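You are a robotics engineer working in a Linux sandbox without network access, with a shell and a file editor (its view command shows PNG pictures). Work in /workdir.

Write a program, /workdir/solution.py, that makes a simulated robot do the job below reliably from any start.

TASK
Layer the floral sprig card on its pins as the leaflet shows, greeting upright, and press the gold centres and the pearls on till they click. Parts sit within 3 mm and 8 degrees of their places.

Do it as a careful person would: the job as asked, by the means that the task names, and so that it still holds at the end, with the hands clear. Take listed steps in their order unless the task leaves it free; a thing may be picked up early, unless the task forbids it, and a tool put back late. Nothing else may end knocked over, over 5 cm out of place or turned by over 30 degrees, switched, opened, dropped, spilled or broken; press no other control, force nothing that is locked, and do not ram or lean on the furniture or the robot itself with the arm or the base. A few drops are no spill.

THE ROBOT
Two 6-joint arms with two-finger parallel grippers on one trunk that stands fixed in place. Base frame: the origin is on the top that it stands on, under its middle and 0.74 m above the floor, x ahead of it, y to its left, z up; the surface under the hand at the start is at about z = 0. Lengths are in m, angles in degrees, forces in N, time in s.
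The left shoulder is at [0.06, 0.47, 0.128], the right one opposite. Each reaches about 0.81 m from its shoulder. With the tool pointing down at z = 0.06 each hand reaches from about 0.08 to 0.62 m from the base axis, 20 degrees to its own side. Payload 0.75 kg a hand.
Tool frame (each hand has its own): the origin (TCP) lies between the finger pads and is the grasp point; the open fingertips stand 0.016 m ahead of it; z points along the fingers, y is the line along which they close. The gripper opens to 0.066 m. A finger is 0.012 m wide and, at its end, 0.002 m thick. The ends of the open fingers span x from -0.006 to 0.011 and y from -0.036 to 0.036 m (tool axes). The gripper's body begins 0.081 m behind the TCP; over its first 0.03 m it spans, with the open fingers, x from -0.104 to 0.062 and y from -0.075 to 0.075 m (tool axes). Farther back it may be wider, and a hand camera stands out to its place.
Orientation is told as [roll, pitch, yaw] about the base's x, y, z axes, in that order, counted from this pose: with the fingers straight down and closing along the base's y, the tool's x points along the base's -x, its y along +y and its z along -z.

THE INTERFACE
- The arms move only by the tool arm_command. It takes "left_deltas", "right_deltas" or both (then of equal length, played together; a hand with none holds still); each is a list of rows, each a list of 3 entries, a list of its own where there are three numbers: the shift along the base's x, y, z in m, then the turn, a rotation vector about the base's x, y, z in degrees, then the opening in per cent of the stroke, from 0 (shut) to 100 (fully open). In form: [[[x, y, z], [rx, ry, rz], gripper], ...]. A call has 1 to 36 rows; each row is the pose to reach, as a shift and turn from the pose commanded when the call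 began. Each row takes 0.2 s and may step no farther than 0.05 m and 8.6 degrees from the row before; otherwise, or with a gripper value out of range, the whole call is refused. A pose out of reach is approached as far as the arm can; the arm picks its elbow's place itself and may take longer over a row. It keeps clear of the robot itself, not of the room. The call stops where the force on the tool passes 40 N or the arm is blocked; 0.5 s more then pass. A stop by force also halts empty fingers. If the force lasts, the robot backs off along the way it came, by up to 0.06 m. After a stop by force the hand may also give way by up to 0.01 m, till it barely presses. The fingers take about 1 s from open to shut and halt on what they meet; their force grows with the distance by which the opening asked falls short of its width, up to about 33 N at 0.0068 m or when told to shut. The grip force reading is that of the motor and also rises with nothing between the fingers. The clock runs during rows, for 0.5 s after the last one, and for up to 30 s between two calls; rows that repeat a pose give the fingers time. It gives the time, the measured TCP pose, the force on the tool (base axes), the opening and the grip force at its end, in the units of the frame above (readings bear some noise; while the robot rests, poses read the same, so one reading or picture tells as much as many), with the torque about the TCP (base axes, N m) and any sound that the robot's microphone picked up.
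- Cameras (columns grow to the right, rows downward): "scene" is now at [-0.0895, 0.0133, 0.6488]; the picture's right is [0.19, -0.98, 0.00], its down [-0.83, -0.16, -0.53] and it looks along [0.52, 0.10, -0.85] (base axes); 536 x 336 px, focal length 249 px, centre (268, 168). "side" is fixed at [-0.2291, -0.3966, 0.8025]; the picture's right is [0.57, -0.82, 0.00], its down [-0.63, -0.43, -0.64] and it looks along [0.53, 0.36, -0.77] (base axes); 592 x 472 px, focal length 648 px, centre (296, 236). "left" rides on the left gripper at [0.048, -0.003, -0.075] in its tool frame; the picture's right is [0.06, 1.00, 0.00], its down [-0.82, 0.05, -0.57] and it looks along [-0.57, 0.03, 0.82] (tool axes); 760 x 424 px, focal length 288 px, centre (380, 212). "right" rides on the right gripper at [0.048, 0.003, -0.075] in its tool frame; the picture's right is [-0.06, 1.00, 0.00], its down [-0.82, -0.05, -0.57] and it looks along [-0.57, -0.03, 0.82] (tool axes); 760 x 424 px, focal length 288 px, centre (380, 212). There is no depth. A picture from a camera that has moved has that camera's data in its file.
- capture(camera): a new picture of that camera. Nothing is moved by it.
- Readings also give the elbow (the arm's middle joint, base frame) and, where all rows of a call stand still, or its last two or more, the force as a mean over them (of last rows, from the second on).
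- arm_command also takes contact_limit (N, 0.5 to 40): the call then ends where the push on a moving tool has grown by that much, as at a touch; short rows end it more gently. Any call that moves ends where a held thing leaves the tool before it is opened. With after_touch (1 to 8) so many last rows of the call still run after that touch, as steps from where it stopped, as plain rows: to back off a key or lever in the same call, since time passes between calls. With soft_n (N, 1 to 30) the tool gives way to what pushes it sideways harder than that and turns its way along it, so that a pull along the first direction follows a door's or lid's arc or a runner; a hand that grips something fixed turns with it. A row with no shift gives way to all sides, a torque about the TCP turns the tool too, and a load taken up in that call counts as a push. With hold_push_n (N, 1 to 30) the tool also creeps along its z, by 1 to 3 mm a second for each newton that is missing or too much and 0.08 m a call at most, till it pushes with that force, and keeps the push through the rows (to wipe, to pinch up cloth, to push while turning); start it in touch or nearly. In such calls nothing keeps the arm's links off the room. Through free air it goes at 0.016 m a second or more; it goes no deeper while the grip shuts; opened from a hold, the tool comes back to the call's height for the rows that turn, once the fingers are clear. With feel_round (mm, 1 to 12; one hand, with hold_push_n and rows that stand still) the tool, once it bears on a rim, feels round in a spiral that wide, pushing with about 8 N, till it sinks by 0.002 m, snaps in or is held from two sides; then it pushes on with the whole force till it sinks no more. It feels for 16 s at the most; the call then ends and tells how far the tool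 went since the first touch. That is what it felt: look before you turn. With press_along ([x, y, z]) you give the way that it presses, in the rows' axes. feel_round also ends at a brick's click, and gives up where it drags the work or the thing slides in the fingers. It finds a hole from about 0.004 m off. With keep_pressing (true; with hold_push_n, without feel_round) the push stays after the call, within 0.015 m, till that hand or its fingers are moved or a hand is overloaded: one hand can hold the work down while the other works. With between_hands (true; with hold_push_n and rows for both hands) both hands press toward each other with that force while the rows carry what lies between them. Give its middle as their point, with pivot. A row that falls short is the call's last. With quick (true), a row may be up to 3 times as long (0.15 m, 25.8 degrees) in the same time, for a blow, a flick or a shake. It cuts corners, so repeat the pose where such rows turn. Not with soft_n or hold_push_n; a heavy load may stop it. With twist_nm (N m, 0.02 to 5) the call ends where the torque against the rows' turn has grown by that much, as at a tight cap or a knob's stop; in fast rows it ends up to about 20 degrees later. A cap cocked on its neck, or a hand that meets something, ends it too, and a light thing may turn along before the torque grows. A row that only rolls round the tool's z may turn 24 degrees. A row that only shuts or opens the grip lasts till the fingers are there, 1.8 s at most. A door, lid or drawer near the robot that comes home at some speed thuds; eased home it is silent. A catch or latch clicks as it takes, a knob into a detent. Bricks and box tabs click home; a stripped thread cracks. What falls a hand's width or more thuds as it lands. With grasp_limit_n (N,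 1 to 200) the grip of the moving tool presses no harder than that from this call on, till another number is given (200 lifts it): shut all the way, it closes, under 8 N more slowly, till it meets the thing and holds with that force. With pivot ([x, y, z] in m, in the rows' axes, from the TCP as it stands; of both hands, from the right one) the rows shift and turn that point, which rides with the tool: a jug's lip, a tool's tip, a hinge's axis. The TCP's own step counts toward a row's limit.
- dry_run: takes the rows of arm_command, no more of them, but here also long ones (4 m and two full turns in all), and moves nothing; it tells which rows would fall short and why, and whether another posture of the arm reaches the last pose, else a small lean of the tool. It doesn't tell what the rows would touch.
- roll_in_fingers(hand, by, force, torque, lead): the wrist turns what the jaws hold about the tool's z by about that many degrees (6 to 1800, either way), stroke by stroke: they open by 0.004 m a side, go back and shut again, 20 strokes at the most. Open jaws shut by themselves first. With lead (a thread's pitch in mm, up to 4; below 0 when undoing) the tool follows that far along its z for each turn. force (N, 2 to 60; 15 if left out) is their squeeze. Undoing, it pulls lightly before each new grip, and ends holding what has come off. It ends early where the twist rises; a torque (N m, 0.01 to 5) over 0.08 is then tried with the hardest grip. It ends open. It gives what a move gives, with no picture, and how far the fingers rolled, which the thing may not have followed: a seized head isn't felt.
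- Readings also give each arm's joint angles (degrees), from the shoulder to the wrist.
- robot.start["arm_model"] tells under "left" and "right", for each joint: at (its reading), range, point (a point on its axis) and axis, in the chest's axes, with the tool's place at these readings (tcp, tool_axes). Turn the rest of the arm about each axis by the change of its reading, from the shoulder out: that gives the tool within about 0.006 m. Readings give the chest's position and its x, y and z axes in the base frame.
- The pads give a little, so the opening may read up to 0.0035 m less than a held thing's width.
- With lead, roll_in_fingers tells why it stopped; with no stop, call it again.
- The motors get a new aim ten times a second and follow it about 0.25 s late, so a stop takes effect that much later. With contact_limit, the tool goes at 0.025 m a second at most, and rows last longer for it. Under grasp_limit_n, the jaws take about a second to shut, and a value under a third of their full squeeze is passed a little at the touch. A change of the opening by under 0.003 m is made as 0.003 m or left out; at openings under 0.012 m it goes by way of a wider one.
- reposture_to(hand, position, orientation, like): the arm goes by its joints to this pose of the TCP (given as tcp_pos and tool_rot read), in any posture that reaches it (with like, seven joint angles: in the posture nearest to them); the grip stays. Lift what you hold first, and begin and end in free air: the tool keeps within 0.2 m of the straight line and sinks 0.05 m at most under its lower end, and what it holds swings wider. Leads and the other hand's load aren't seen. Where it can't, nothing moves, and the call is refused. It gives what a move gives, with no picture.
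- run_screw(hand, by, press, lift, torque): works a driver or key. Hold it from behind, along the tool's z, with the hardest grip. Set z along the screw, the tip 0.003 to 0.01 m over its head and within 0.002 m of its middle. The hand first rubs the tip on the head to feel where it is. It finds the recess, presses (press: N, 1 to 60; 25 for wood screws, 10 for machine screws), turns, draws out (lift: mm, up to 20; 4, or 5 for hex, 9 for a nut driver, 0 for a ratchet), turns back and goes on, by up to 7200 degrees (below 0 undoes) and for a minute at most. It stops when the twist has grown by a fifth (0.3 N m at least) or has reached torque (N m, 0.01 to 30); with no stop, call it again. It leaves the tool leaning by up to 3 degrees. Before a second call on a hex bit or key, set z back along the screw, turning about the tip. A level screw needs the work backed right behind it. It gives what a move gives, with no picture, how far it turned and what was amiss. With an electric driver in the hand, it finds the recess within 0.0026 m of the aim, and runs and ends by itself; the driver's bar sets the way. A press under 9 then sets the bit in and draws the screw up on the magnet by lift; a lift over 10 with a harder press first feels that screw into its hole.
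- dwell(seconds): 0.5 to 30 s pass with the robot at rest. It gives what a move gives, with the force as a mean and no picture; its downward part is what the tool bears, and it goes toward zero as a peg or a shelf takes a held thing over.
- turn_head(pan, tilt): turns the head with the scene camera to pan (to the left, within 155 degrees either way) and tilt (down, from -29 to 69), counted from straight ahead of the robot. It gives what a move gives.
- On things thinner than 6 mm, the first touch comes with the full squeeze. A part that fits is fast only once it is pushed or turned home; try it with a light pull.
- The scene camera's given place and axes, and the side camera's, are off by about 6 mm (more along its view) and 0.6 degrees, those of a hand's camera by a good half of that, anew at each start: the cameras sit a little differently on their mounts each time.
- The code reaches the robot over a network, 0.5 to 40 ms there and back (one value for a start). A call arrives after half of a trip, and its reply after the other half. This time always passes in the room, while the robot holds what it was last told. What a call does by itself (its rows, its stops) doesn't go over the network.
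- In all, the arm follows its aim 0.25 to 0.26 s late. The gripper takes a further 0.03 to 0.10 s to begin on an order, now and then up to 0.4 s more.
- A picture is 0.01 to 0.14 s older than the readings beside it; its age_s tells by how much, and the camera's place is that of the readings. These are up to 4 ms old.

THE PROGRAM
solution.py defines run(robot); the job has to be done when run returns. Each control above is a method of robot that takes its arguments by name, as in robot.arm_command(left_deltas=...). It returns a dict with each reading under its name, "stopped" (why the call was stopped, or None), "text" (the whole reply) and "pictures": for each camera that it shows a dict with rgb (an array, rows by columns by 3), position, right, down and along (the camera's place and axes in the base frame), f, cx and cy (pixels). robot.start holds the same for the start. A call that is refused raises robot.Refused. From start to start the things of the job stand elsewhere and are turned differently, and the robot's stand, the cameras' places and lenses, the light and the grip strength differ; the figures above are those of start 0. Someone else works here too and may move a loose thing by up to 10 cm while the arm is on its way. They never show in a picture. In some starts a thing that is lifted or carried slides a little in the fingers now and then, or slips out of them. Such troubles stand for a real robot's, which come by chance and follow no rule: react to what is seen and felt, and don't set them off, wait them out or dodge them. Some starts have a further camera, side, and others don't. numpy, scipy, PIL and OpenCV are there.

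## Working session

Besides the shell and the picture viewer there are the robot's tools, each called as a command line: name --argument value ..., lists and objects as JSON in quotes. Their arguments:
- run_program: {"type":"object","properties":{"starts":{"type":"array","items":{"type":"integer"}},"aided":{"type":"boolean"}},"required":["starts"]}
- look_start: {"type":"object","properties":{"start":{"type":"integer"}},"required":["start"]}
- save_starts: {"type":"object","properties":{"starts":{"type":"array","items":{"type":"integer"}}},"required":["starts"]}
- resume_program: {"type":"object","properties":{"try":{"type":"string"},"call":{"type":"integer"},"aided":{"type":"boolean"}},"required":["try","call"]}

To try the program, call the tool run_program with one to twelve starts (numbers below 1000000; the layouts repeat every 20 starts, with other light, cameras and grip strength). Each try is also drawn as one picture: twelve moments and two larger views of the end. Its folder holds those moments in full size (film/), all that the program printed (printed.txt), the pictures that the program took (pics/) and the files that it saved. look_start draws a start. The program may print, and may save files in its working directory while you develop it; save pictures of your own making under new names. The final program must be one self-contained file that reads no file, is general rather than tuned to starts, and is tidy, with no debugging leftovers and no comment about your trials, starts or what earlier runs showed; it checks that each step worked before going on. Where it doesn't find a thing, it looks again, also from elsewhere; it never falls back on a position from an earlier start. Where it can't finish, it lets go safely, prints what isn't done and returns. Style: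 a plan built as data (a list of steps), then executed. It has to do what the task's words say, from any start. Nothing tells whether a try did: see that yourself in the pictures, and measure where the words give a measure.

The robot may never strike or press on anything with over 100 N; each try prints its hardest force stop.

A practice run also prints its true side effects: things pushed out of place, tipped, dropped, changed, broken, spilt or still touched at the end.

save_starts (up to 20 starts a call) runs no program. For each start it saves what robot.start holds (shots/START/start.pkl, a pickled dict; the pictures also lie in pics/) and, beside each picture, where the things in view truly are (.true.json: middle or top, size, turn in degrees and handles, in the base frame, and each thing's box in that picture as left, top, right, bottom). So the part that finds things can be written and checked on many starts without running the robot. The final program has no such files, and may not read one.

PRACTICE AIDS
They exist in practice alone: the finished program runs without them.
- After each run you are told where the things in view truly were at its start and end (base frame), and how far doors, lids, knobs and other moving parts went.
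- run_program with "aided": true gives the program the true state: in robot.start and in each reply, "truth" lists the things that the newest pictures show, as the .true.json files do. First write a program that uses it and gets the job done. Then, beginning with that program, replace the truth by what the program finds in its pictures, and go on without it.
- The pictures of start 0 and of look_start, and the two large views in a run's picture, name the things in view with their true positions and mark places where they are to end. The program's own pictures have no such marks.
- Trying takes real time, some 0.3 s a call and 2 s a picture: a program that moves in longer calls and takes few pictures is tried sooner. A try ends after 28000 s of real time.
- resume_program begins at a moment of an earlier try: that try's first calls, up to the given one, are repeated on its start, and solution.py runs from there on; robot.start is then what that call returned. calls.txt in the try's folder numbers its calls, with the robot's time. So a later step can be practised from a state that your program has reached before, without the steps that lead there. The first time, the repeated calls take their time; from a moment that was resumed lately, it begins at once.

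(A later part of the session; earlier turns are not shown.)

```bash
cd /workdir; cat src/d_arm.py
```

```text
# ---------------------------------------------------------------- the arms

STROKE = 66.1
CRUISE = 62                     # the height at which the fingertips clear everything
JOINTS = [0, 1, 3, 4, 5, 6]
TIP = pose((3.3, 0, 16))        # the fingertips in the tool's frame
UPRIGHT = np.diag([-1, 1, -1])  # the tool's axes when its angles read zero
LEANS = (-42 * DEG, 30 * DEG)   # how far a hand may lean about the line along which it closes
BODY = np.array([(x, y * side, -97) for x, y in ((-107, 40), (-30, 75), (25, 75), (62, 25)) for side in (1, -1)])


def down(p, yaw):
    """The hand pointing down at p, with its camera toward yaw."""
    return pose(p, turn(z=yaw) @ np.diag([1, -1, -1]))


def clearance(hand, opening, points):
    """The least distance from the points to the fingers and the gap between them."""
    x, y, z = apply(inverse(hand), points).T
    back = np.maximum(-z, 0)
    outside = [np.maximum(x - 4.85 - 0.19 * back, -4.85 - 0.375 * back - x), abs(y) - opening / 2 - 2.14 - 0.49 * back, z]
    return np.linalg.norm(np.maximum(outside, 0), axis=0).min(initial=99)


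def camera_pose(picture):
    axes = np.transpose([picture['right'], picture['down'], picture['along']])
    return pose(1e3 * np.array(picture['position']), Rotation.from_matrix(axes).as_matrix())


class Chain:
    """An arm's kinematics, as its motors read them."""

    def __init__(self, start, side, from_base):
        model = start['arm_model'][side]
        chest = from_base @ pose(1e3 * np.array(start['chest position']), np.transpose(start['chest axes']))
        self.zero, self.range = (np.array(model[key])[JOINTS] * DEG for key in ('at', 'range'))
        self.points = apply(chest, 1e3 * np.array(model['point'])[JOINTS])
        self.axes = unit(np.array(model['axis'])[JOINTS]) @ chest[:3, :3].T
        self.sense = np.sign(self.axes[0, 2])       # the arms are mirror images
        tool = Rotation.from_matrix(np.transpose(model['tool_axes'])).as_matrix()
        self.tip = chest @ pose(1e3 * np.array(model['tcp']), tool) @ TIP

    def at(self, q):
        """The hand's pose and its Jacobian."""
        moved, points, axes = np.eye(4), [], []
        for point, axis, rot in zip(self.points, self.axes, Rotation.from_rotvec(self.axes * (q - self.zero)[:, None]).as_matrix()):
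            points.append(apply(moved, point))
            axes.append(moved[:3, :3] @ axis)
            moved = moved @ pose(point - rot @ point, rot)
        hand = moved @ self.tip
        return hand, np.c_[np.cross(axes, hand[:3, 3] - points), axes].T


def solve(kinematics, goal, q):
    """Joint angles near q that give the goal, or None."""
    scale = np.array([1, 1, 1, 200, 200, 200])
    for _ in range(40):
        hand, jacobian = kinematics(q)
        error, jacobian = difference(goal, hand) * scale, jacobian * scale[:, None]
        if abs(error).max() < 0.005:
            return q
        step = np.linalg.solve(jacobian.T @ jacobian + 0.1 * np.eye(6), jacobian.T @ error)
        q = q + step / max(1, abs(step).max() / 0.3)
    return None


class Errors:
    """How far the hand truly lies from its reading: a Gaussian process over the joint angles."""
    FIXED = np.square(np.r_[[2 * DEG] * 6, [2 * DEG] * 6, [1.5] * 3, [0.5 * DEG] * 3, 10, 10, 2, 0.2 * DEG, 0.2 * DEG, DEG])

    def __init__(self):
        self.angles, self.rows, self.values = np.zeros((0, 6)), np.zeros((0, 6, 24)), np.zeros(0)
        self.gram, self.inverse, self.weights = np.zeros((0, 0)), np.zeros((0, 0)), np.zeros((0, 24))

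    @staticmethod
    def basis(hand, jacobian):
        """The effect of joint offsets, of sag, and of offsets of the tool and of the card."""
        weight_arm = jacobian[2] - np.cross(jacobian[3:].T, 120 * hand[:3, 2])[:, 2]
        card = np.eye(6)
        card[:3, 3:] = np.cross(np.eye(3), hand[:3, 3]).T
        return np.c_[jacobian, jacobian * weight_arm / [400, 400, 300, 80, 80, 80], np.kron(np.eye(2), hand[:3, :3]), card]

    def kernel(self, q, angles, ages):
        apart = np.linalg.norm((angles - q) * [1, 1, 1, 1, 1, 0.5], axis=1)
        local = (0.5 * DEG) ** 2 * np.exp(-0.5 * (apart / 0.7) ** 2) + (0.08 * DEG) ** 2 * np.exp(-apart / 0.4)
        local += (0.03 * DEG) ** 2 * np.exp(-ages / 2)
        return self.FIXED + local[:, None] * (np.arange(24) < 6)

    def links(self, q, age):
        return self.kernel(q, self.angles, np.arange(len(self.angles))[::-1] + age)

    def mean(self, q, basis):
        return basis @ np.sum(self.links(q, 0) * self.weights, axis=0)

    def doubt(self, q, basis):
        shared = (self.rows * self.links(q, 1)[:, None]).reshape(-1, 24) @ basis.T
        return basis * self.kernel(q, q[None], np.zeros(1)) @ basis.T - shared.T @ self.inverse @ shared

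    def learn(self, q, basis, error, twist, before, after):
        """Takes in a fit that moved the estimate by twist, to error, and narrowed its doubt from before to after."""
        gains, axes = np.linalg.eigh(np.linalg.inv(after) - np.linalg.inv(before))
        roots = np.sqrt(np.maximum(gains, 1e-4))
        rows = roots[:, None] * axes.T @ basis
        value = roots * (axes.T @ error) + axes.T @ np.linalg.solve(before, twist) / roots
        shared = (self.rows * self.links(q, 1)[:, None]).reshape(-1, 24) @ rows.T
        own = rows * self.kernel(q, q[None], np.zeros(1)) @ rows.T + np.eye(6)
        self.gram = np.block([[self.gram, shared], [shared.T, own]])
        self.angles, self.values = np.vstack([self.angles, q]), np.r_[self.values, value]
        self.rows = np.concatenate([self.rows, rows[None]])
        self.inverse = np.linalg.inv(self.gram)
        self.weights = np.einsum('nij,ni->nj', self.rows, np.linalg.solve(self.gram, self.values).reshape(-1, 6))


class Arm:
    """Moves a hand to true poses, through the friction in its joints."""
    # How far the command leads a joint that turns backward, and one that turns forward, at 500 mm of reach.
    LEADS = np.array([[-0.14, -1.9, -0.8, -0.2, -0.2, -0.15], [0.18, -0.35, -0.1, 0.35, 0.4, 0.2]]) * DEG
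    LEAD_RANGE = np.array([0.25, 0.7, 0.5, 0.6, 0.6, 0.3]) * DEG
    SHAKE = np.array([0.8, -0.8, 0.5, -0.4, 0]) * DEG       # leaves a wrist joint in the middle of its play
    STIFFNESS = np.array([43, 265, 227, 10, 37, 10])        # N m for each radian
    BENT = np.where(np.arange(6) == 2, 25 * DEG, -np.inf)   # keeps the elbow on its side of the stretched arm
    WRIST = np.isin(np.arange(6), (3, 4))
    FINE = ([3, 4, 5], [1, 3, 4, 5], [1, 2, 3, 4, 5], [0, 1, 2, 3, 4, 5])

    def __init__(self, robot, side, from_base):
        self.robot, self.side, self.from_base = robot, side, from_base
        self.chain, self.errors = Chain(robot.start, side, from_base), Errors()
        self.leads = self.sure_leads = self.LEADS       # as now learnt, and as learnt while not adrift
        self.read(robot.start)
        self.order, self.asked = self.q, STROKE         # commanded angles and opening
        self.adrift = True                              # whether the commanded pose is known only roughly
        self.mount = self.grey = None                   # the camera in the hand's frame; its colour cast
        self.held = self.grip = self.grip_doubt = None  # the thing in the fingers; its pose in the hand's frame
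        self.squash = 1.0                               # the share of its width that the fingers leave it
        self.origin = self.first_grip = None            # the hand's pose and the grip when it took the thing
        self.misses = 0                                 # how often it has missed the pins with this grip
        self.clicked = False                            # whether a click was heard in one of its moves

    def read(self, reply):
        rot = Rotation.from_euler('xyz', reply[f'{self.side}_tool_rot'], degrees=True).as_matrix() @ UPRIGHT
        tip = self.from_base @ pose(1e3 * np.array(reply[f'{self.side}_tcp_pos']), rot) @ TIP
        angles = np.array(reply[f'{self.side}_joint angles'])[JOINTS] * DEG
        solved = solve(self.chain.at, tip, angles)
        self.q = angles if solved is None else solved
        self.opening = 1e3 * reply[f'{self.side}_width']

    def truly(self, q):
        """The hand's true pose at these readings, and its Jacobian."""
        hand, jacobian = self.chain.at(q)
        return nudged(hand, self.errors.mean(q, Errors.basis(hand, jacobian))), jacobian

    @property
    def hand(self):
        return self.truly(self.q)[0]

    def carried(self):
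        """The held thing as it now is in the fingers."""
        hand = self.hand
        shape = self.held.shape.gripped(unit(self.grip[1, :3] * [1, 1, 0]), self.squash)
        return replace(self.held, shape=shape, pose=hand @ self.grip, doubt=turned_doubt(self.grip_doubt, hand[:3, :3]))

    def note_grip(self, thing):
        """Takes the held thing to be where this copy of it is."""
        hand = self.hand
        self.grip, self.grip_doubt = inverse(hand) @ thing.pose, turned_doubt(thing.doubt, hand[:3, :3].T)

    def doubt(self):
        return self.errors.doubt(self.q, Errors.basis(*self.chain.at(self.q)))

    def learn(self, hand, twist, before, after):
        read, jacobian = self.chain.at(self.q)
        self.errors.learn(self.q, Errors.basis(read, jacobian), difference(hand, read), twist, before, after)

    def posture(self, goal):
        """Joint angles for the goal that keep well within the arm's range, or None."""
        out = (goal[:3, 3] - 216 * goal[:3, 2] - self.chain.points[0])[:2]
        waist = np.arctan2(-out[0], out[1])
        roll = wrapped(waist - np.arctan2(goal[0, 0], -goal[1, 0]))
        q = solve(self.truly, goal, np.array([self.chain.sense * waist, 20 * DEG, 80 * DEG, 0, 80 * DEG, self.chain.sense * roll]))
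        if q is None:
            return None
        q[5] = wrapped(q[5])
        low, high = self.chain.range.T + np.array([[8, 8, 22, 8, 8, 12], [-8, -6, -15, -8, -6, -12]]) * DEG
        return q if np.all((low < q) & (q < high)) else None

    def strain(self, hand, opening=0, obstacles=np.zeros((0, 3))):
        """How awkward this pose is."""
        body = apply(hand, BODY)
        q = self.posture(raised(hand, 70 - hand[2, 3])) if body[:, 2].min() > 30 else None
        if q is None:
            return np.inf
        to_leaflet = np.min(215 + 0.45 * body[:, 2] - body[:, 1])
        return (25 * ramp(q[2], 58 * DEG, 22 * DEG) ** 2 + 0.2 * abs(q[5]) + 10 * ramp(to_leaflet, 12, -10)
                + 10 * ramp(clearance(hand, opening, obstacles), 7, 0) ** 2 + 40 * hand[2, 1] ** 2)

    def tool(self, q):
        """The TCP's pose in the base frame, as it is read at these angles."""
        return inverse(self.from_base) @ self.chain.at(q)[0] @ inverse(TIP)

    def load(self, q):
        """By how much the arm's weight scales the leads."""
        reach = np.linalg.norm((apply(self.chain.at(q)[0], (0, 0, -150)) - self.chain.points[0])[:2]) / 500
        return np.array([[1, reach, (1 + reach) / 2, 1, 1, 1], np.ones(6)])

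    def eased(self):
        """Commanded angles at which friction surely holds each joint where it is."""
        low, high = self.leads * self.load(self.q)
        return self.q + np.clip(self.order - self.q, 0.7 * low + 0.3 * high, 0.3 * low + 0.7 * high)

    def note_leads(self, ways, shaken=False):
        """Learns from the lead that is left after each joint was sent the given way or was shaken."""
        misses = (self.order - self.q) / self.load(self.q) - self.leads
        leads = self.leads + 0.4 * np.clip(misses, -0.5 * DEG, 0.5 * DEG) * np.array([ways < 0, ways > 0]) * ~self.WRIST
        leads += 0.4 * np.clip(misses.mean(axis=0), -DEG, DEG) * shaken
        self.leads = self.LEADS + np.clip(leads - self.LEADS, -self.LEAD_RANGE, self.LEAD_RANGE)
        self.leads[0] = np.minimum(self.leads[0], self.leads[1] - 0.15 * DEG)
        if not self.adrift:
            self.sure_leads = self.leads

    def anchor(self):
        """Sets the commanded pose outright, as rows only shift it. The hand must be in free air."""
        if not self.adrift:
            return
        self.leads = self.sure_leads
        order = self.eased()
        tool = self.tool(order)
        with suppress(self.robot.Refused):
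            self.read(self.robot.reposture_to(
                hand=self.side, position=(tool[:3, 3] / 1e3).tolist(), like=np.insert(order / DEG, 2, 0).tolist(),
                orientation=Rotation.from_matrix(tool[:3, :3] @ UPRIGHT).as_euler('xyz', degrees=True).tolist()))
            self.order, self.adrift = order, False

    def send(self, orders, openings=None, **options):
        """Plays rows of commanded joint angles, with one opening or with one for each row."""
        openings = np.broadcast_to(self.asked if openings is None else np.clip(openings, 0, STROKE), len(orders))
        start = self.tool(self.order)
        deltas = [difference(self.tool(q), start) for q in orders]
        rows = [[(d[:3] / 1e3).tolist(), (d[3:] / DEG).tolist(), 100 * float(w) / STROKE] for d, w in zip(deltas, openings)]
        try:
            reply = self.robot.arm_command(**{f'{self.side}_deltas': rows}, **options)
        except self.robot.Refused as refusal:
            raise Trouble(f'the {self.side} arm refused a move: {refusal}') from None
        before = self.q
        self.read(reply)
        self.clicked |= any(sound in str(reply.get('heard')) for sound in ('click', 'snap'))
        self.order, self.asked = orders[-1], openings[-1]
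        if reply['stopped']:        # the command is now the pose at the stop, from which the arm has since sagged
            self.order, self.adrift = before if abs(self.q - before).max() < 1.5 * DEG else self.q, True
            raise Trouble(f"the {self.side} arm was stopped: {reply['stopped']}")

    def follow(self, poses, openings=None):
        """Goes through poses that lie close together, one in each row."""
        q, lead, orders = self.q, self.order - self.q, []
        for goal in poses:
            before, q = q, solve(self.truly, goal, np.maximum(q, self.BENT))
            if q is None or np.any((q < self.chain.range[:, 0]) | (q > self.chain.range[:, 1])):
                raise OutOfReach(f'the {self.side} arm cannot reach {goal[:3, 3].round()}')
            low, high = self.leads * self.load(q)
            lead = np.clip(lead + 10 * (q - before), low, high)
            orders.append(q + lead)
        openings = np.broadcast_to(self.asked if openings is None else openings, len(orders))
        orders, openings = orders + orders[-1:], np.r_[openings, openings[-1]]
        for k in range(0, len(orders), 36):
            self.send(orders[k:k + 36], openings[k:k + 36])
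        self.note_leads(1.0 * (lead >= high) - (lead <= low))

    def line(self, start, goal, speed):
        """Poses along the straight line to the goal, with the hand turned the way that its joints allow."""
        first, last = self.posture(start), self.posture(goal)
        yaw, swing = wrapped(np.arctan2(goal[1, 0], goal[0, 0]) - np.arctan2(start[1, 0], start[0, 0])), 0
        if first is not None and last is not None and max(abs(first[3]), abs(last[3])) < 1:
            by_joints = self.chain.sense * (last - first) @ [1, 0, 0, 0, 0, -1]
            yaw, swing = by_joints + wrapped(yaw - by_joints), abs(last - first).max()
        way = difference(goal, pose(start[:3, 3], turn(z=yaw) @ start[:3, :3]))
        turning = max(abs(yaw) + np.linalg.norm(way[3:]), swing)
        count = int(1.25 * max(np.linalg.norm(way[:3]) / speed, turning / (6.5 * DEG))) + 2
        pace = np.minimum(np.minimum(np.arange(count) + 1.5, np.arange(count)[::-1] + 0.5), max(1, count / 6))
        return [pose(start[:3, 3] + share * way[:3], turn(z=(share - 1) * yaw) @ turn(*share * way[3:]) @ turn(z=yaw) @ start[:3, :3])
                for share in np.cumsum(pace) / pace.sum()]

    def arc(self, start, goal, speed):
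        """Poses along the joints' shortest way to the goal, lifted where that would dip."""
        first, last = self.posture(start), self.posture(goal)
        if first is None or last is None:
            return self.line(start, goal, speed)
        poses = [self.truly(q)[0] for q in np.linspace(first, last, int(abs(last - first).sum() / (4.5 * DEG)) + 3)[1:]]
        return [raised(hand, max(0, min(start[2, 3], goal[2, 3]) - hand[2, 3])) for hand in poses]

    def travel(self, *goals, opening=None, speed=36):
        """Goes through the goals, along straight lines if it can, to within a few millimetres."""
        legs = list(zip((self.hand, *goals), goals))
        try:
            self.follow([hand for leg in legs for hand in self.line(*leg, speed)], opening)
        except OutOfReach:
            self.follow([hand for leg in legs for hand in self.arc(*leg, speed)], opening)

    def carry(self, goal, opening=None):
        """Goes to the goal over the top of everything."""
        if self.hand[2, 3] > 44:
            self.anchor()
        ways = [raised(end, CRUISE - end[2, 3]) for end in (self.hand, goal) if end[2, 3] < CRUISE - 8]
        self.travel(*ways, goal, opening=opening)

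    def settle(self, goal, tolerance, point=(0, 0, 0), tries=8, stride=np.inf, shake=True):
        """Brings a point of the hand to where the goal puts it, moving as few joints as will do.

        The tolerance holds for the place across and in height (mm), and for lean and yaw (degrees).
        No step changes the height by more than the stride. Returns whether the tolerance was met.
        """
        scale = np.repeat(tolerance, [2, 1, 2, 1]) * [1, 1, 1, DEG, DEG, DEG]
        for attempt in range(tries + 1):
            hand, jacobian = self.truly(self.q)
            jacobian[:3] += np.cross(jacobian[3:].T, hand[:3, :3] @ point).T
            error, jacobian = difference(goal @ pose(point), hand @ pose(point)) / scale, jacobian / scale[:, None]
            met = max(np.hypot(*error[:2]), np.hypot(*error[3:5]), abs(error[2]), abs(error[5])) < 1
            if met or attempt == tries:
                return met
            error[2] = np.clip(error[2], -stride / scale[2], stride / scale[2])
            for joints in self.FINE:
                step, firm = np.zeros(6), np.array([3, 3, 1, 1, 1, 1])
                step[joints] = np.linalg.lstsq(jacobian[:, joints] * firm[:, None], error * firm, rcond=None)[0]
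                left = error - jacobian @ step
                if max(np.hypot(*left[3:5]), abs(left).max()) < 0.85:
                    break
            step *= np.linalg.norm(jacobian * step, axis=0) > 0.4
            self.shift(step / max(1, abs(step).max() / (3 * DEG)), shake)

    def shift(self, step, shake=False):
        """Turns joints by small angles; those with none are eased so that friction holds them."""
        low, high = self.leads * self.load(self.q)
        shaken = self.WRIST & (step != 0) & shake
        lead = np.where(shaken, (low + high) / 2, np.where(step > 0, high, low))
        first, last = (np.where(step != 0, self.q + lead + share * step, self.eased()) for share in (0.5, 1))
        orders = np.array([first] + [last] * (4 if shaken.any() else 1))
        self.send(orders + np.outer(self.SHAKE[:len(orders)], shaken))
        self.note_leads(np.sign(step), shaken)

    def lift(self, height):
        """Rises straight up in small steps, as is needed to come off a pin. Returns whether the hand followed."""
        goal = raised(self.hand, height)
        self.settle(goal, (2, 2.5, 3, 3), stride=3.5, tries=3 + int(height / 3), shake=False)
        return goal[2, 3] - self.hand[2, 3] < max(2.5, height / 2)

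    def rise(self, point):
        """The hand's twist that comes of raising a point of it by 1 mm with the shoulder alone."""
        hand, jacobian = self.truly(self.q)
        gain = (jacobian[:3, 1] + np.cross(jacobian[3:, 1], hand[:3, :3] @ point))[2]
        return jacobian[:, 1] / gain, 1 / gain

    def swung(self, goal, height, point):
        """The pose at that height above the goal from which the shoulder alone brings the hand to it."""
        return nudged(goal, self.rise(point)[0] * height)

    def swing(self, height, point):
        """Changes the height by the shoulder alone, which keeps the hand on a sure arc."""
        self.shift(np.eye(6)[1] * height * self.rise(point)[1])

    def push(self, start, force):
        """Presses straight down with about that force from the angles at the start."""
        torque = -force * self.truly(start)[1][2] / 1e3
        low, high = self.leads * self.load(start)
        order = start + np.interp(torque, (-1, 1), (0, 1)) * (high - low) + low + torque / self.STIFFNESS
        self.send(np.linspace(self.order, order, 5)[[1, 2, 3, 4, 4]])

    def fingers(self, opening):
        self.send([self.eased()] * 3, opening)

    def squeeze(self, force, opening=0):
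        """Shuts the fingers to that opening, but with no more than that force."""
        for _ in range(5):
            before = self.opening
            with suppress(Trouble):     # a part that gives way is reported as having left the fingers
                self.send([self.eased()] * 4, opening, grasp_limit_n=force)
                if before - self.opening < 0.3:
                    break
```

```bash
cd /workdir; cat src/e_bench.py
```

```text
# ---------------------------------------------------------------- keeping track of things

FROM_BASE = pose(rot=turn(z=90 * DEG))
BARE_MAT = np.array([(x, y, MAT_TOP) for x in range(-330, 331, 6) for y in range(-82, 183, 6)
                     if abs(y) > 75 or x > 100 or -135 < x < -100])
# How far a held thing may have moved since the last look, along and about the tool's axes.
CREPT, PUSHED, SLIPPED = (np.diag(np.square(np.multiply(deviations, [1, 1, 1, DEG, DEG, DEG]))) for deviations in (
    (0.15, 0.05, 0.1, 0.5, 0.7, 0.7), (0.7, 0.1, 0.8, 2, 3, 1.5), (1.2, 0.2, 2.5, 4, 10, 8)))


def alike(one, other):
    """Whether one thing's colours could be taken for the other's."""
    return one.colour == other.colour or {one.colour, other.colour} in ({'gold', 'yellow'}, {'pearl', 'navy'}, {'pearl', 'white'})


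class Bench:
    """The arms, the cameras, and what they have shown of the kit."""

    def __init__(self, robot):
        self.robot, self.things = robot, kit()
        self.card, self.mat, self.panel = (self.things[name] for name in ('card', 'mat', 'panel'))
        self.arms = {side: Arm(robot, side, FROM_BASE) for side in ('left', 'right')}
        self.ring = None                # the print on the laid panel
        self.rough = set()              # things that have yet to be seen closely
        self.fixtures = np.array([(x, y, z) for x, y, top in PINS.values() for z in (20, top)])    # of pins and bare stands

    def picture(self, camera):
        return self.robot.capture(camera=camera)['pictures'][camera]

    def parts(self):
        return [thing for thing in self.things.values() if thing not in (self.card, self.mat)]

    def known(self, besides=None):
        """The parts that lie in known places."""
        held = [arm.held for arm in self.arms.values()]
        return [thing for thing in self.parts() if thing.pose is not None and thing not in held and thing is not besides]

    def floor(self, point):
        """The height of the top under that point."""
        if np.all(abs(point[:2]) < (85, 60)):
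            return PANEL_TOP if self.panel.placed else CARD_TOP
        return MAT_TOP * np.all(abs(point[:2] - self.mat.pose[:2, 3]) < (340, 140))

    def take(self, arm, thing):
        """Notes that the thing has left its place in that hand."""
        if thing.rest > MAT_TOP and not any(thing.slack):
            post = apply(thing.pose, at_height(circle(7, np.arange(12) * np.pi / 6), 0))
            self.fixtures = np.vstack([self.fixtures, post if len(thing.shape.holes) == 1 else thing.footprint()])
        arm.held, arm.first_grip, arm.misses, thing.placed = thing, arm.grip, 0, False

    def handiest(self, point, obstacles=np.zeros((0, 3))):
        """The arm that is best brought to that point, pointing down, and its hand's pose there."""
        def effort(way):
            arm, goal = way
            return arm.strain(goal, 0, obstacles) + np.linalg.norm(difference(goal, arm.hand) / [400, 400, 400, 4, 4, 4])

        return min(product(self.arms.values(), (down(point, yaw * 15 * DEG) for yaw in range(24))), key=effort)

    @staticmethod
    def park(arm):
        """Takes the hand up and aside, out of the head's view and the other hand's way."""
        hand, shoulder = arm.hand, arm.chain.points[0]
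        aside = down((0.85 * shoulder[0] + 0.15 * arm.from_base[0, 3], shoulder[1] + 290, 170), -90 * DEG)
        if np.linalg.norm((aside - hand)[:3, 3]) > 30:
            arm.travel(*[raised(hand, 45)] * int(hand[2, 3] < 70 and arm.posture(raised(hand, 45)) is not None), aside)
        arm.anchor()

    def make_way(self, arm):
        for other in self.arms.values():
            if other is not arm and abs(other.hand[0, 3]) < 330:
                self.park(other)

    def get_ready(self):
        """Finds the card and the kit, and learns where the hands truly are."""
        for arm in self.arms.values():
            self.park(arm)
        self.survey(*self.find_card())
        for arm in self.arms.values():
            self.find_fingers(arm)
            self.take_bearings(arm)
            self.tour(arm)

    def find_card(self):
        """Makes the card's frame that of the arms. Returns the head's picture and its camera's pose."""
        for pan, tilt_down in ((0, 60), (20, 55), (-20, 55), (0, 45)):
            self.robot.turn_head(pan=pan, tilt=tilt_down)
            picture = self.picture('scene')
            view = View(picture, grey_of(picture['rgb']), FROM_BASE @ camera_pose(picture))
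            score, where = spot(view, self.card, np.array([0, 300]), (350, 250), CARD_TOP)
            if score > 0.5:
                from_base = inverse(raised(where, -CARD_TOP)) @ FROM_BASE
                for side, old in list(self.arms.items()):
                    arm = self.arms[side] = Arm(self.robot, side, from_base)
                    arm.q, arm.order = old.q, old.order
                self.card.pose, self.card.doubt = pose((0, 0, CARD_TOP)), spread(0, 0, 0, 0)
                self.mat.pose, self.mat.doubt = pose((0, 50, 0)), spread(10, 0, 0, 2)
                return picture, from_base @ camera_pose(picture)
        raise Trouble('the card was not found')

    def survey(self, picture, camera):
        """Seeks the cut-outs in the head's picture, in which the caps are too small to tell."""
        view = View(picture, grey_of(picture['rgb']), camera)
        align(view, [self.card, self.mat], spread(15, 5, 0.6, 3), np.zeros(3), reaches_for(14))
        self.mat.doubt = spread(2, 0, 0, 0.4)
        on_mat = np.zeros_like(view.free)
        fill(on_mat, view.cover(self.mat.shape, self.mat.pose))
        fill(on_mat, view.cover(rectangle(100, 75, 0, 0), self.card.pose), 0)
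        view.free *= on_mat
        for thing in self.parts():
            if isinstance(thing.shape, Flat):
                score, where = spot(view, thing, self.mat.pose[:3, 3], (330, 135), thing.rest, self.known())
                if score > 0.1:
                    thing.pose, thing.doubt = where, spread(4, 0, 0, 5)
                    self.rough.add(thing)

    def find_fingers(self, arm):
        """Learns how the camera sits on the hand from the outline of the open fingers."""
        self.make_way(arm)
        for x, y in ((120, 60), (200, 40), (0, 20)):
            arm.travel(down((x * np.sign(arm.chain.points[0, 0]), y, 150), -90 * DEG), opening=STROKE)
            picture = self.picture(arm.side)
            arm.grey = grey_of(picture['rgb'])
            view = View(picture, arm.grey, inverse(arm.chain.at(arm.q)[0]) @ arm.from_base @ camera_pose(picture))
            fingers = Thing('fingers', 'dark', Fingers(arm.opening), 0, np.eye(4), spread(0, 0, 0, 0))
            if align(view, [fingers], spread(4, 4, 0.35, 0.35), view.camera[:3, 3], reaches_for(40))[2][fingers].good(0.7):
                arm.mount = view.camera
                return
        raise Trouble(f'the {arm.side} camera does not show its fingers')

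    def take_bearings(self, arm):
        """Learns anew where the hand truly is, by looking at the card from two sides."""
        self.make_way(arm)
        arm.errors, side = Errors(), np.sign(arm.chain.points[0, 0])
        for x, y, z, yaw in ((20, -10, 90, 20), (60, 0, 62, 90)):
            arm.carry(down((side * x, y, z), (side * yaw - 90) * DEG))
            self.look(arm)

    def tour(self, arm):
        """Looks at the arm's half of the mat."""
        side = np.sign(arm.chain.points[0, 0])
        for x, y, z, yaw in ((170, 40, 75, 70), (150, 135, 125, 0)):
            arm.travel(down((side * x, y, z), (side * yaw - 90) * DEG))
            view = self.look(arm)
        for thing in self.parts():
            if thing.pose is None:
                self.discover(view, thing, arm.hand[:3, 3], (220, 62))

    def discover(self, view, thing, middle, radius):
        """Seeks a thing whose place is unknown, lying as it was laid out, in a picture from a hand."""
        score, thing.pose = spot(view, thing, middle, radius, thing.rest, [t for t in self.known() if alike(thing, t)])
        if score > 0.25 and self.examine(view, thing, 8):
            self.rough.add(thing)
        else:
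            thing.pose = None

    def search(self, thing):
        """Seeks a lost thing where it has been, then all over the mat. Returns whether it was found."""
        if any(self.locate(thing, place) for place in thing.trail):
            return True
        others, last = [other for other in self.known() if alike(thing, other)], (*thing.trail, (0, 135))[0]
        stations = sorted(product((-170, 170), (135, 45, -45)), key=lambda station: np.hypot(*np.subtract(last, station)))
        for x, y in [np.clip(last, (-300, -45), (300, 135)), *stations]:
            arm, goal = self.arms['left' if x < 0 else 'right'], down((x, y, 130), np.sign(60.5 - y) * 90 * DEG)
            if arm.posture(goal) is None:
                continue
            self.make_way(arm)
            arm.carry(goal, STROKE)
            view = self.look(arm)
            for _ in range(3):
                score, where = spot(view, thing, np.array([x, y]), (220, min(110, 200 - y)), MAT_TOP, others)
                if score < 0.25:
                    break
                if self.locate(thing, where[:2, 3]):
                    return True
                others.append(replace(thing, pose=where))
        return False

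    def locate(self, thing, place):
        """Seeks a thing near that place, lying any way, in two pictures. Returns whether it was found."""
        arm, hand = self.handiest((*place, 75 + 0.7 * thing.shape.radius))
        goals, views = [hand @ pose((shift, 0, 0)) for shift in (35, -30)], []
        if any(arm.posture(goal) is None for goal in goals):
            return False
        self.make_way(arm)
        for goal in goals:
            arm.carry(goal, STROKE)
            views.append(self.look(arm))
        return self.recognise(views, thing, np.array([*place, self.floor(np.array(place))]))

    def recognise(self, views, thing, middle):
        """Gives the thing the pose near the middle that these pictures bear out, if there is one."""
        others, best, most = [other for other in self.known() if alike(thing, other)], None, 0.5
        for leaning in (False, True):
            for start in likely_poses(views, thing, middle, others, leaning) if most < 0.75 else ():
                gap = start[2, 3] - self.floor(start[:3, 3]) - thing.shape.radius * (start[2, 2] < 0.5)
                trials = [(start, (3, 8)), (start, (3, 0.1)), (raised(start, -gap), (0.1, 0.1))]
                for where, slack in trials[:1 if leaning else 3]:
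                    trial = replace(thing, pose=where, doubt=spread(2, *slack, 8), slack=np.minimum(slack, (1, 3)))
                    share = fit_all(views, trial, 10) - np.dot(trial.slack, (0.025, 0.012))
                    twins = [other.middle - trial.middle for other in others if other.shape is thing.shape]
                    apart = all(np.hypot(*twin[:2]) > 9 for twin in twins)
                    if share > most and apart and np.mean([coloured(view, trial) for view in views]) > 0.3:
                        best, most = trial, share
        if best:
            thing.pose, thing.doubt, thing.slack = best.pose, best.doubt + spread(0.5, *best.slack, 2), tuple(best.slack)
            self.rough.discard(thing)
        return bool(best)

    def look(self, arm, beside=None, touched=False):
        """Takes a picture from the hand, and refines by it where the hand and the things in view are.

        That includes what the hand holds, or what the arm beside it holds; this may have touched something.
        """
        view = View(self.picture(arm.side), arm.grey, arm.hand @ arm.mount)
        view.hide_fingers(arm.hand, arm.opening)
        arm.grey = arm.grey + view.balance(BARE_MAT)
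        if arm.held:
            doubts = (turned_doubt(doubt, arm.hand[:3, :3]) for doubt in (PUSHED if touched else CREPT, SLIPPED))
            self.see_grip(arm, view, *doubts)
        self.see_marks(arm, view.without([other.carried() for other in (arm, beside) if other and other.held]))
        view.camera = arm.hand @ arm.mount
        if beside:
            self.see_grip(beside, view, spread(1, 1, 1, 0.7), spread(8, 8, 3, 4))
        rest = view.without([other.carried() for other in (arm, beside) if other and other.held])
        for thing in self.known():
            if thing in self.rough and rest.share(thing) > 0.9 and view.distance(thing) < min(220, 1.5 * view.eye(thing.pose)[2]):
                self.examine(rest, thing, 12)
        return view

    def see_marks(self, arm, view):
        """Learns the hand's true pose from the things that are well known and show where they should."""
        hand, doubt = arm.hand, arm.doubt()
        unsure = np.sqrt(np.diag(doubt)) * view.focal
        reaches = reaches_for(4 * (unsure[:3].max() / (hand[2, 3] + 80) + unsure[3:].max()))
        fixed = [self.card, self.mat]
        marks = [self.ring if thing is self.panel and thing.placed else thing for thing in fixed + self.known()]
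        marks = [thing for thing in marks if thing and thing not in self.rough and view.share(thing) > 0]
        amiss = []
        while marks:
            trials = [replace(t, doubt=t.doubt + spread(0.06, 0, 0, 0.1) * (t not in fixed)) for t in marks]
            twist, left, matches = align(view, trials, doubt, hand[:3, 3], reaches)
            view.matches.update(zip(marks, matches.values()))
            poor = [t for t in marks if view.matches[t].shown > 20 and not view.matches[t].good(0.3, 0)]
            if not poor:
                for thing, trial in zip(marks, trials):
                    thing.pose, thing.doubt = trial.pose, trial.doubt
                if sum(match.hits for match in matches.values()) > 80:
                    self.rough.update(thing for thing in amiss if thing not in fixed and not thing.placed)
                return arm.learn(nudged(hand, twist), twist, doubt, left)
            view.camera, amiss = hand @ arm.mount, amiss + poor
            marks = [thing for thing in marks if thing not in poor]

    def check_bearings(self, arm, view):
        """Makes sure that the card, or what lies on it, was seen where it should be."""
        marks = [match for thing, match in view.matches.items() if thing is self.card or thing.placed]
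        if sum(match.hits for match in marks if match.good(0.3, 0)) <= 40:
            self.take_bearings(arm)
            raise Trouble('the card does not show where it should')

    def examine(self, view, thing, radius):
        """Seeks the thing near its last place in a picture from a hand. Returns whether it is there."""
        others = [other for other in self.known(thing) if other not in self.rough]
        clear = view.without([other for other in others if other.summit > thing.summit + 1])
        period, yaw = thing.shape.period, heading(thing.pose)
        starts = [thing.pose]
        if not thing.placed and not any(thing.slack):
            others = [other for other in others if alike(thing, other)]
            score, where = spot(clear, thing, thing.pose[:3, 3], radius, thing.pose[2, 3], others, yaw, radius / 16)
            starts += [where] * int(score > 0.15)
        elif thing.placed and len(thing.shape.holes) == 1:
            starts += [thing.pose @ pose(rot=turn(z=angle)) for angle in np.arange(8 * DEG, period - 4 * DEG, 8 * DEG)]
        best, match = None, Match()
        for slack, start in product(dict.fromkeys([thing.slack if thing.placed else (0, 0), thing.slack]), starts):
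            trial = replace(thing, pose=start, doubt=spread(1.5, *slack, 5 * (period > 1 or thing.toppled)))
            found = fit(clear, trial, 7)
            if found.good(0.45) and found.hits > 1.1 * match.hits:
                best, match = trial, found
            if match.good(0.75):
                break
        view.matches[thing] = match
        if best is None:
            return False
        thing.pose, thing.doubt = best.pose, best.doubt + spread(0.3, 0, 0, 0.3)
        self.rough.discard(thing)
        return True

    @staticmethod
    def see_grip(arm, view, creep, slip):
        """Refines the pose of the held thing, which has crept a little in the fingers or has slipped."""
        best = None
        for doubt, pixels in ((creep, 5), (slip, 20)):
            trial = arm.carried()
            trial.doubt += doubt
            match = fit(view, trial, pixels)
            if best is None or match.hits > 1.15 * view.matches[arm.held].hits + 3:
                best, view.matches[arm.held] = trial, match
        if view.matches[arm.held].good(0.3):
            arm.note_grip(best)
```

```bash
cd /workdir; cat src/f_panel.py src/h_plan.py
```

```text
# ---------------------------------------------------------------- the panel

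HALF_PANEL = 82.3
WATCH = down((-45, -12, 125), -90 * DEG)


def under_edge(frame, edge, slope, opening):
    """The right hand, sloping down to the left, with an edge (x, z in the frame) on its lower finger."""
    slope = slope * DEG
    x, z = edge - 13 * np.array([np.cos(slope), np.sin(slope)]) + opening / 2 * np.array([-np.sin(slope), np.cos(slope)])
    return frame @ pose((x, 0, z), turn(y=np.pi / 2 - slope)) @ down((0, 0, 0), -90 * DEG)


def take_panel(bench, panel):
    """Lifts the panel's right edge with one finger until the fingers can shut on its faces."""
    arm, helper = bench.arms['right'], bench.arms['left']
    bench.make_way(helper)
    helper.carry(down(panel.pose[:3, 3] + [30, -10, 90], -90 * DEG))
    panel.placed = False
    find_again(bench, helper, panel)
    bench.park(helper)

    def hand(out, up, slope, opening):
        edge = apply(panel.pose, (HALF_PANEL, 0, 0))
        return under_edge(pose(edge, turn(z=heading(panel.pose))), np.array([out, up]), slope, opening)

    arm.travel(hand(60, 60, 50, 40), opening=40)
    bench.look(arm)
    arm.travel(hand(20, 25, 50, 40), speed=25)
    bench.look(arm)
    arm.travel(hand(17, 7, 50, 40))
    if not bench.look(arm).matches[panel].good(0.3):
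        raise Trouble('it is not where it was')
    arm.settle(hand(15, 1.5, 50, 40), (2.5, 1, 2, 3), stride=4, shake=False)
    arm.follow([hand(out, 1.5, 50, 40) for out in np.linspace(13, 0, 6)])
    begin = min(2 * HALF_PANEL * panel.pose[2, 0], 50)
    heights, shares = np.linspace(begin + 3, 56, 24), np.linspace(0, 1, 24)
    slopes, openings = 50 - 26 * shares, 40 - 24 * shares
    inward = 14 * (heights ** 2 - begin ** 2) / 57 ** 2
    arm.follow([hand(-i, h - begin, s, w) for i, h, s, w in zip(inward, heights, slopes, openings)], openings)
    openings = np.linspace(14, 2, 7)
    arm.follow([hand(-inward[-1], 56 - begin, 24, w) for w in openings], openings)
    arm.squeeze(20)
    if not 0.3 < arm.opening < 4:
        raise Trouble('the fingers missed it')
    flat = inverse(under_edge(np.eye(4), np.array([HALF_PANEL, 0]), 0, 2))
    arm.grip, arm.grip_doubt, arm.squash, arm.origin, bench.ring = flat, spread(3, 3, 2, 2), 1.0, arm.hand, None
    bench.take(arm, panel)
    arm.travel(raised(arm.hand, 45), speed=15)


def thread_panel(bench, panel):
    """Sets the sloping panel on its first pin, while the left hand's camera watches."""
    arm, helper = bench.arms['right'], bench.arms['left']
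    *pin, top = PINS['pink']

    def goal(height):
        return pose((*pin, height), turn(y=-20.5 * DEG)) @ pose(-panel.shape.holes[0]) @ inverse(arm.grip)

    def hole():
        return apply(arm.grip, panel.shape.holes[0])

    def check(depth=-np.inf):
        if not bench.look(helper, arm).matches[panel].good():
            raise Trouble('it does not show in the fingers')
        x, y, z = apply(arm.hand, hole()) - PINS['pink']
        if depth > 0 and (np.hypot(x, y) > 2 or z > -depth):
            raise Trouble('it missed its pin')

    arm.travel(goal(top + 38), goal(top + 20), speed=15)
    helper.travel(WATCH)
    for height, tolerance in ((10, (1.5, 2, 1.5, 0.8)), (3, (0.7, 1, 1.5, 0.6)), (3, (0.6, 1, 1.5, 0.6))):
        check()
        arm.settle(arm.swung(goal(top - 1), height + 1, hole()), tolerance, hole())
    check()
    arm.swing(top - 4 - apply(arm.hand, hole())[2], hole())
    check()
    arm.settle(goal(29), (1.5, 1, 2, 1), hole(), stride=3, tries=4, shake=False)
    check(depth=3.5)


def lower_panel(bench):
    """Lets the panel's right edge down on the lower finger, and draws the finger out."""
    arm = bench.arms['right']
    arm.held = None
    angles = np.linspace(20.5, 5, 26)
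    edges = [(PINS['pink'][0] - 39.3 * np.cos(a) + 2 * HALF_PANEL * np.cos(a), CARD_TOP + 2 * HALF_PANEL * np.sin(a)) for a in angles * DEG]
    slopes, openings = np.interp(angles, (5, 20.5), (50, 20.5)), np.interp(angles, (5, 19, 20.5), (40, 14, 8))
    arm.follow([under_edge(np.eye(4), np.array(e), s, w) for e, s, w in zip(edges, slopes, openings)], openings)
    arm.follow([under_edge(np.eye(4), np.add(edges[-1], (out, 0)), 50, 40) for out in np.linspace(2, 20, 10)])
    arm.travel(raised(arm.hand, 50), speed=15)


def lay_panel(bench, step, panel):
    helper = bench.arms['left']
    if hangs(step, panel):
        ease_down(bench, step, panel)
    else:
        if bench.arms['right'].held is not panel:
            take_panel(bench, panel)
        thread_panel(bench, panel)
        panel.pose, panel.slack, panel.placed = step.target(panel), (2, 2), True
        bench.rough.add(panel)
        lower_panel(bench)
    bench.park(bench.arms['right'])
    helper.carry(down((0, -5, 75), -90 * DEG))
    bench.ring = printed_ring(verify(bench, helper, panel, step.target(panel)))


# ---------------------------------------------------------------- the plan

@dataclass
class Step:
    action: object
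    part: str
    hold: Hold
    pins: tuple
    seat: float         # height of the part's underside when it is home
    angle: float = 0    # degrees
    thing: Thing = None
    misses: int = 0     # how often the part has missed its pins
    presses: int = 0    # how often it was pressed in vain
    grasps: tuple = ()  # the hand's poses in which it has been grasped

    @property
    def top(self):
        return max(PINS[pin][2] for pin in self.pins)

    def target(self, thing):
        middle = np.mean([PINS[pin] for pin in self.pins], axis=0) - thing.shape.holes.mean(axis=0)
        return pose((*middle[:2], self.seat), turn(z=self.angle * DEG))

    def release(self, thing):
        """The thing's pose when it is let go."""
        return raised(self.target(thing), self.top - self.hold.depth - self.seat)

    def tried(self, hand):
        """How many of the earlier grasps were much like this one."""
        return sum(np.linalg.norm((hand - old)[:3, 3]) < 6 and abs(hand[:3, 1] @ old[:3, 1]) > 0.96 for old in self.grasps)

    def __str__(self):
        return self.part + f' ({self.pins[0]} pin)' * (len(self.pins) == 1)


STEM = Hold((0, 180), height=-1.5, force=7, squeeze=4.5, play=6)
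LEAVES = Hold((0,), height=-1.5, force=6, squeeze=4.5, play=5, shifts=(0, 17, -17))
LARGE = Hold((-18, 18), height=3.5, force=12, squeeze=5, play=4, soft=True)
SMALL = Hold((-18, 18), height=3.3, force=12, squeeze=3.5, play=3.5, depth=6, soft=True)
BANNER = Hold((0, 180), height=-0.5, force=8, squeeze=4.5, play=4, shifts=(0, 10, -10))
CENTRE = Hold((0,), height=5, force=20, squeeze=6.5, play=2, depth=4.5)
PEARL = replace(CENTRE, height=3)

PLAN = [
    Step(lay_panel, 'panel', None, tuple(PINS), 14.3),
    Step(lay, 'stem', STEM, ('pink', 'orange', 'yellow'), 16.3),
    Step(lay, 'leaves', LEAVES, ('pink',), 19.4, 108),
    Step(lay, 'leaves', LEAVES, ('orange',), 19.4, 82),
    Step(lay, 'leaves', LEAVES, ('yellow',), 19.4, 64.6),
    Step(lay, 'large pink', LARGE, ('pink',), 21.9, 0),
    Step(lay, 'large orange', LARGE, ('orange',), 21.9, 18),
    Step(lay, 'large yellow', LARGE, ('yellow',), 21.9, 36),
    Step(lay, 'small pink', SMALL, ('pink',), 25.6, 36),
    Step(lay, 'small orange', SMALL, ('orange',), 25.6, 54),
    Step(lay, 'small yellow', SMALL, ('yellow',), 25.6, 0),
    Step(press_on, 'centre', CENTRE, ('pink',), 29.3),
    Step(press_on, 'centre', CENTRE, ('orange',), 29.3),
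    Step(press_on, 'centre', CENTRE, ('yellow',), 29.3),
    Step(lay, 'banner', BANNER, ('left', 'right'), 16.3),
    Step(press_on, 'pearl', PEARL, ('left',), 21.3),
    Step(press_on, 'pearl', PEARL, ('right',), 21.3),
]
TRIES = 15


def part_for(bench, step):
    """Of the loose parts that fit the step, the one farthest from the robot."""
    loose = [thing for thing in bench.parts() if thing.name.startswith(step.part) and not thing.placed]
    return max(loose, key=lambda thing: -np.inf if thing.pose is None else thing.pose[1, 3])


def regroup(bench, arm):
    """Takes the hand back from the work, and sees what it still holds."""
    thing = arm.held
    if thing and not (arm.opening > 0.3 if thing is bench.panel else still_held(arm, bench.look(arm, touched=True))):
        arm.held = None
        thing.lose((arm.hand @ arm.grip)[:3, 3])
    if arm.hand[2, 3] < CRUISE - 15:
        if not arm.held:
            arm.fingers(arm.opening + 9)
        if arm.held or arm.hand[2, 2] < -0.9:
            arm.lift(max(6, 44 - arm.hand[2, 3]))
        else:
            arm.travel(arm.hand @ pose((0, 0, -30)), speed=10)


def carry_out(bench, step):
    lost = 0
    for attempt in range(TRIES):
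        try:
            step.thing = step.thing or part_for(bench, step)
            if step.thing.pose is None and not bench.search(step.thing):
                lost += 1
                raise Trouble('it was not found')
            return step.action(bench, step, step.thing)
        except Trouble as trouble:
            print(f'{step}: {trouble}')
            if lost > 1:
                break
            for arm in bench.arms.values():
                with suppress(Trouble):
                    regroup(bench, arm)
    raise Trouble(f'{step} failed {attempt + 1} times')


def leave(bench):
    """Sets down what is still held where it was taken from, and takes the hands away."""
    for arm in bench.arms.values():
        with suppress(Trouble):
            if arm.held:
                arm.carry(raised(arm.origin, 6))
                let_go(arm)
        with suppress(Trouble):
            bench.park(arm)


def run(robot):
    bench, steps = Bench(robot), [replace(step) for step in PLAN]
    try:
        bench.get_ready()
        while steps:
            carry_out(bench, steps[0])
            print(f'{steps.pop(0)}: done')
    except Trouble as trouble:
        print(f'Gave up: {trouble}. Not done: {", ".join(map(str, steps))}.')
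    finally:
        leave(bench)
```

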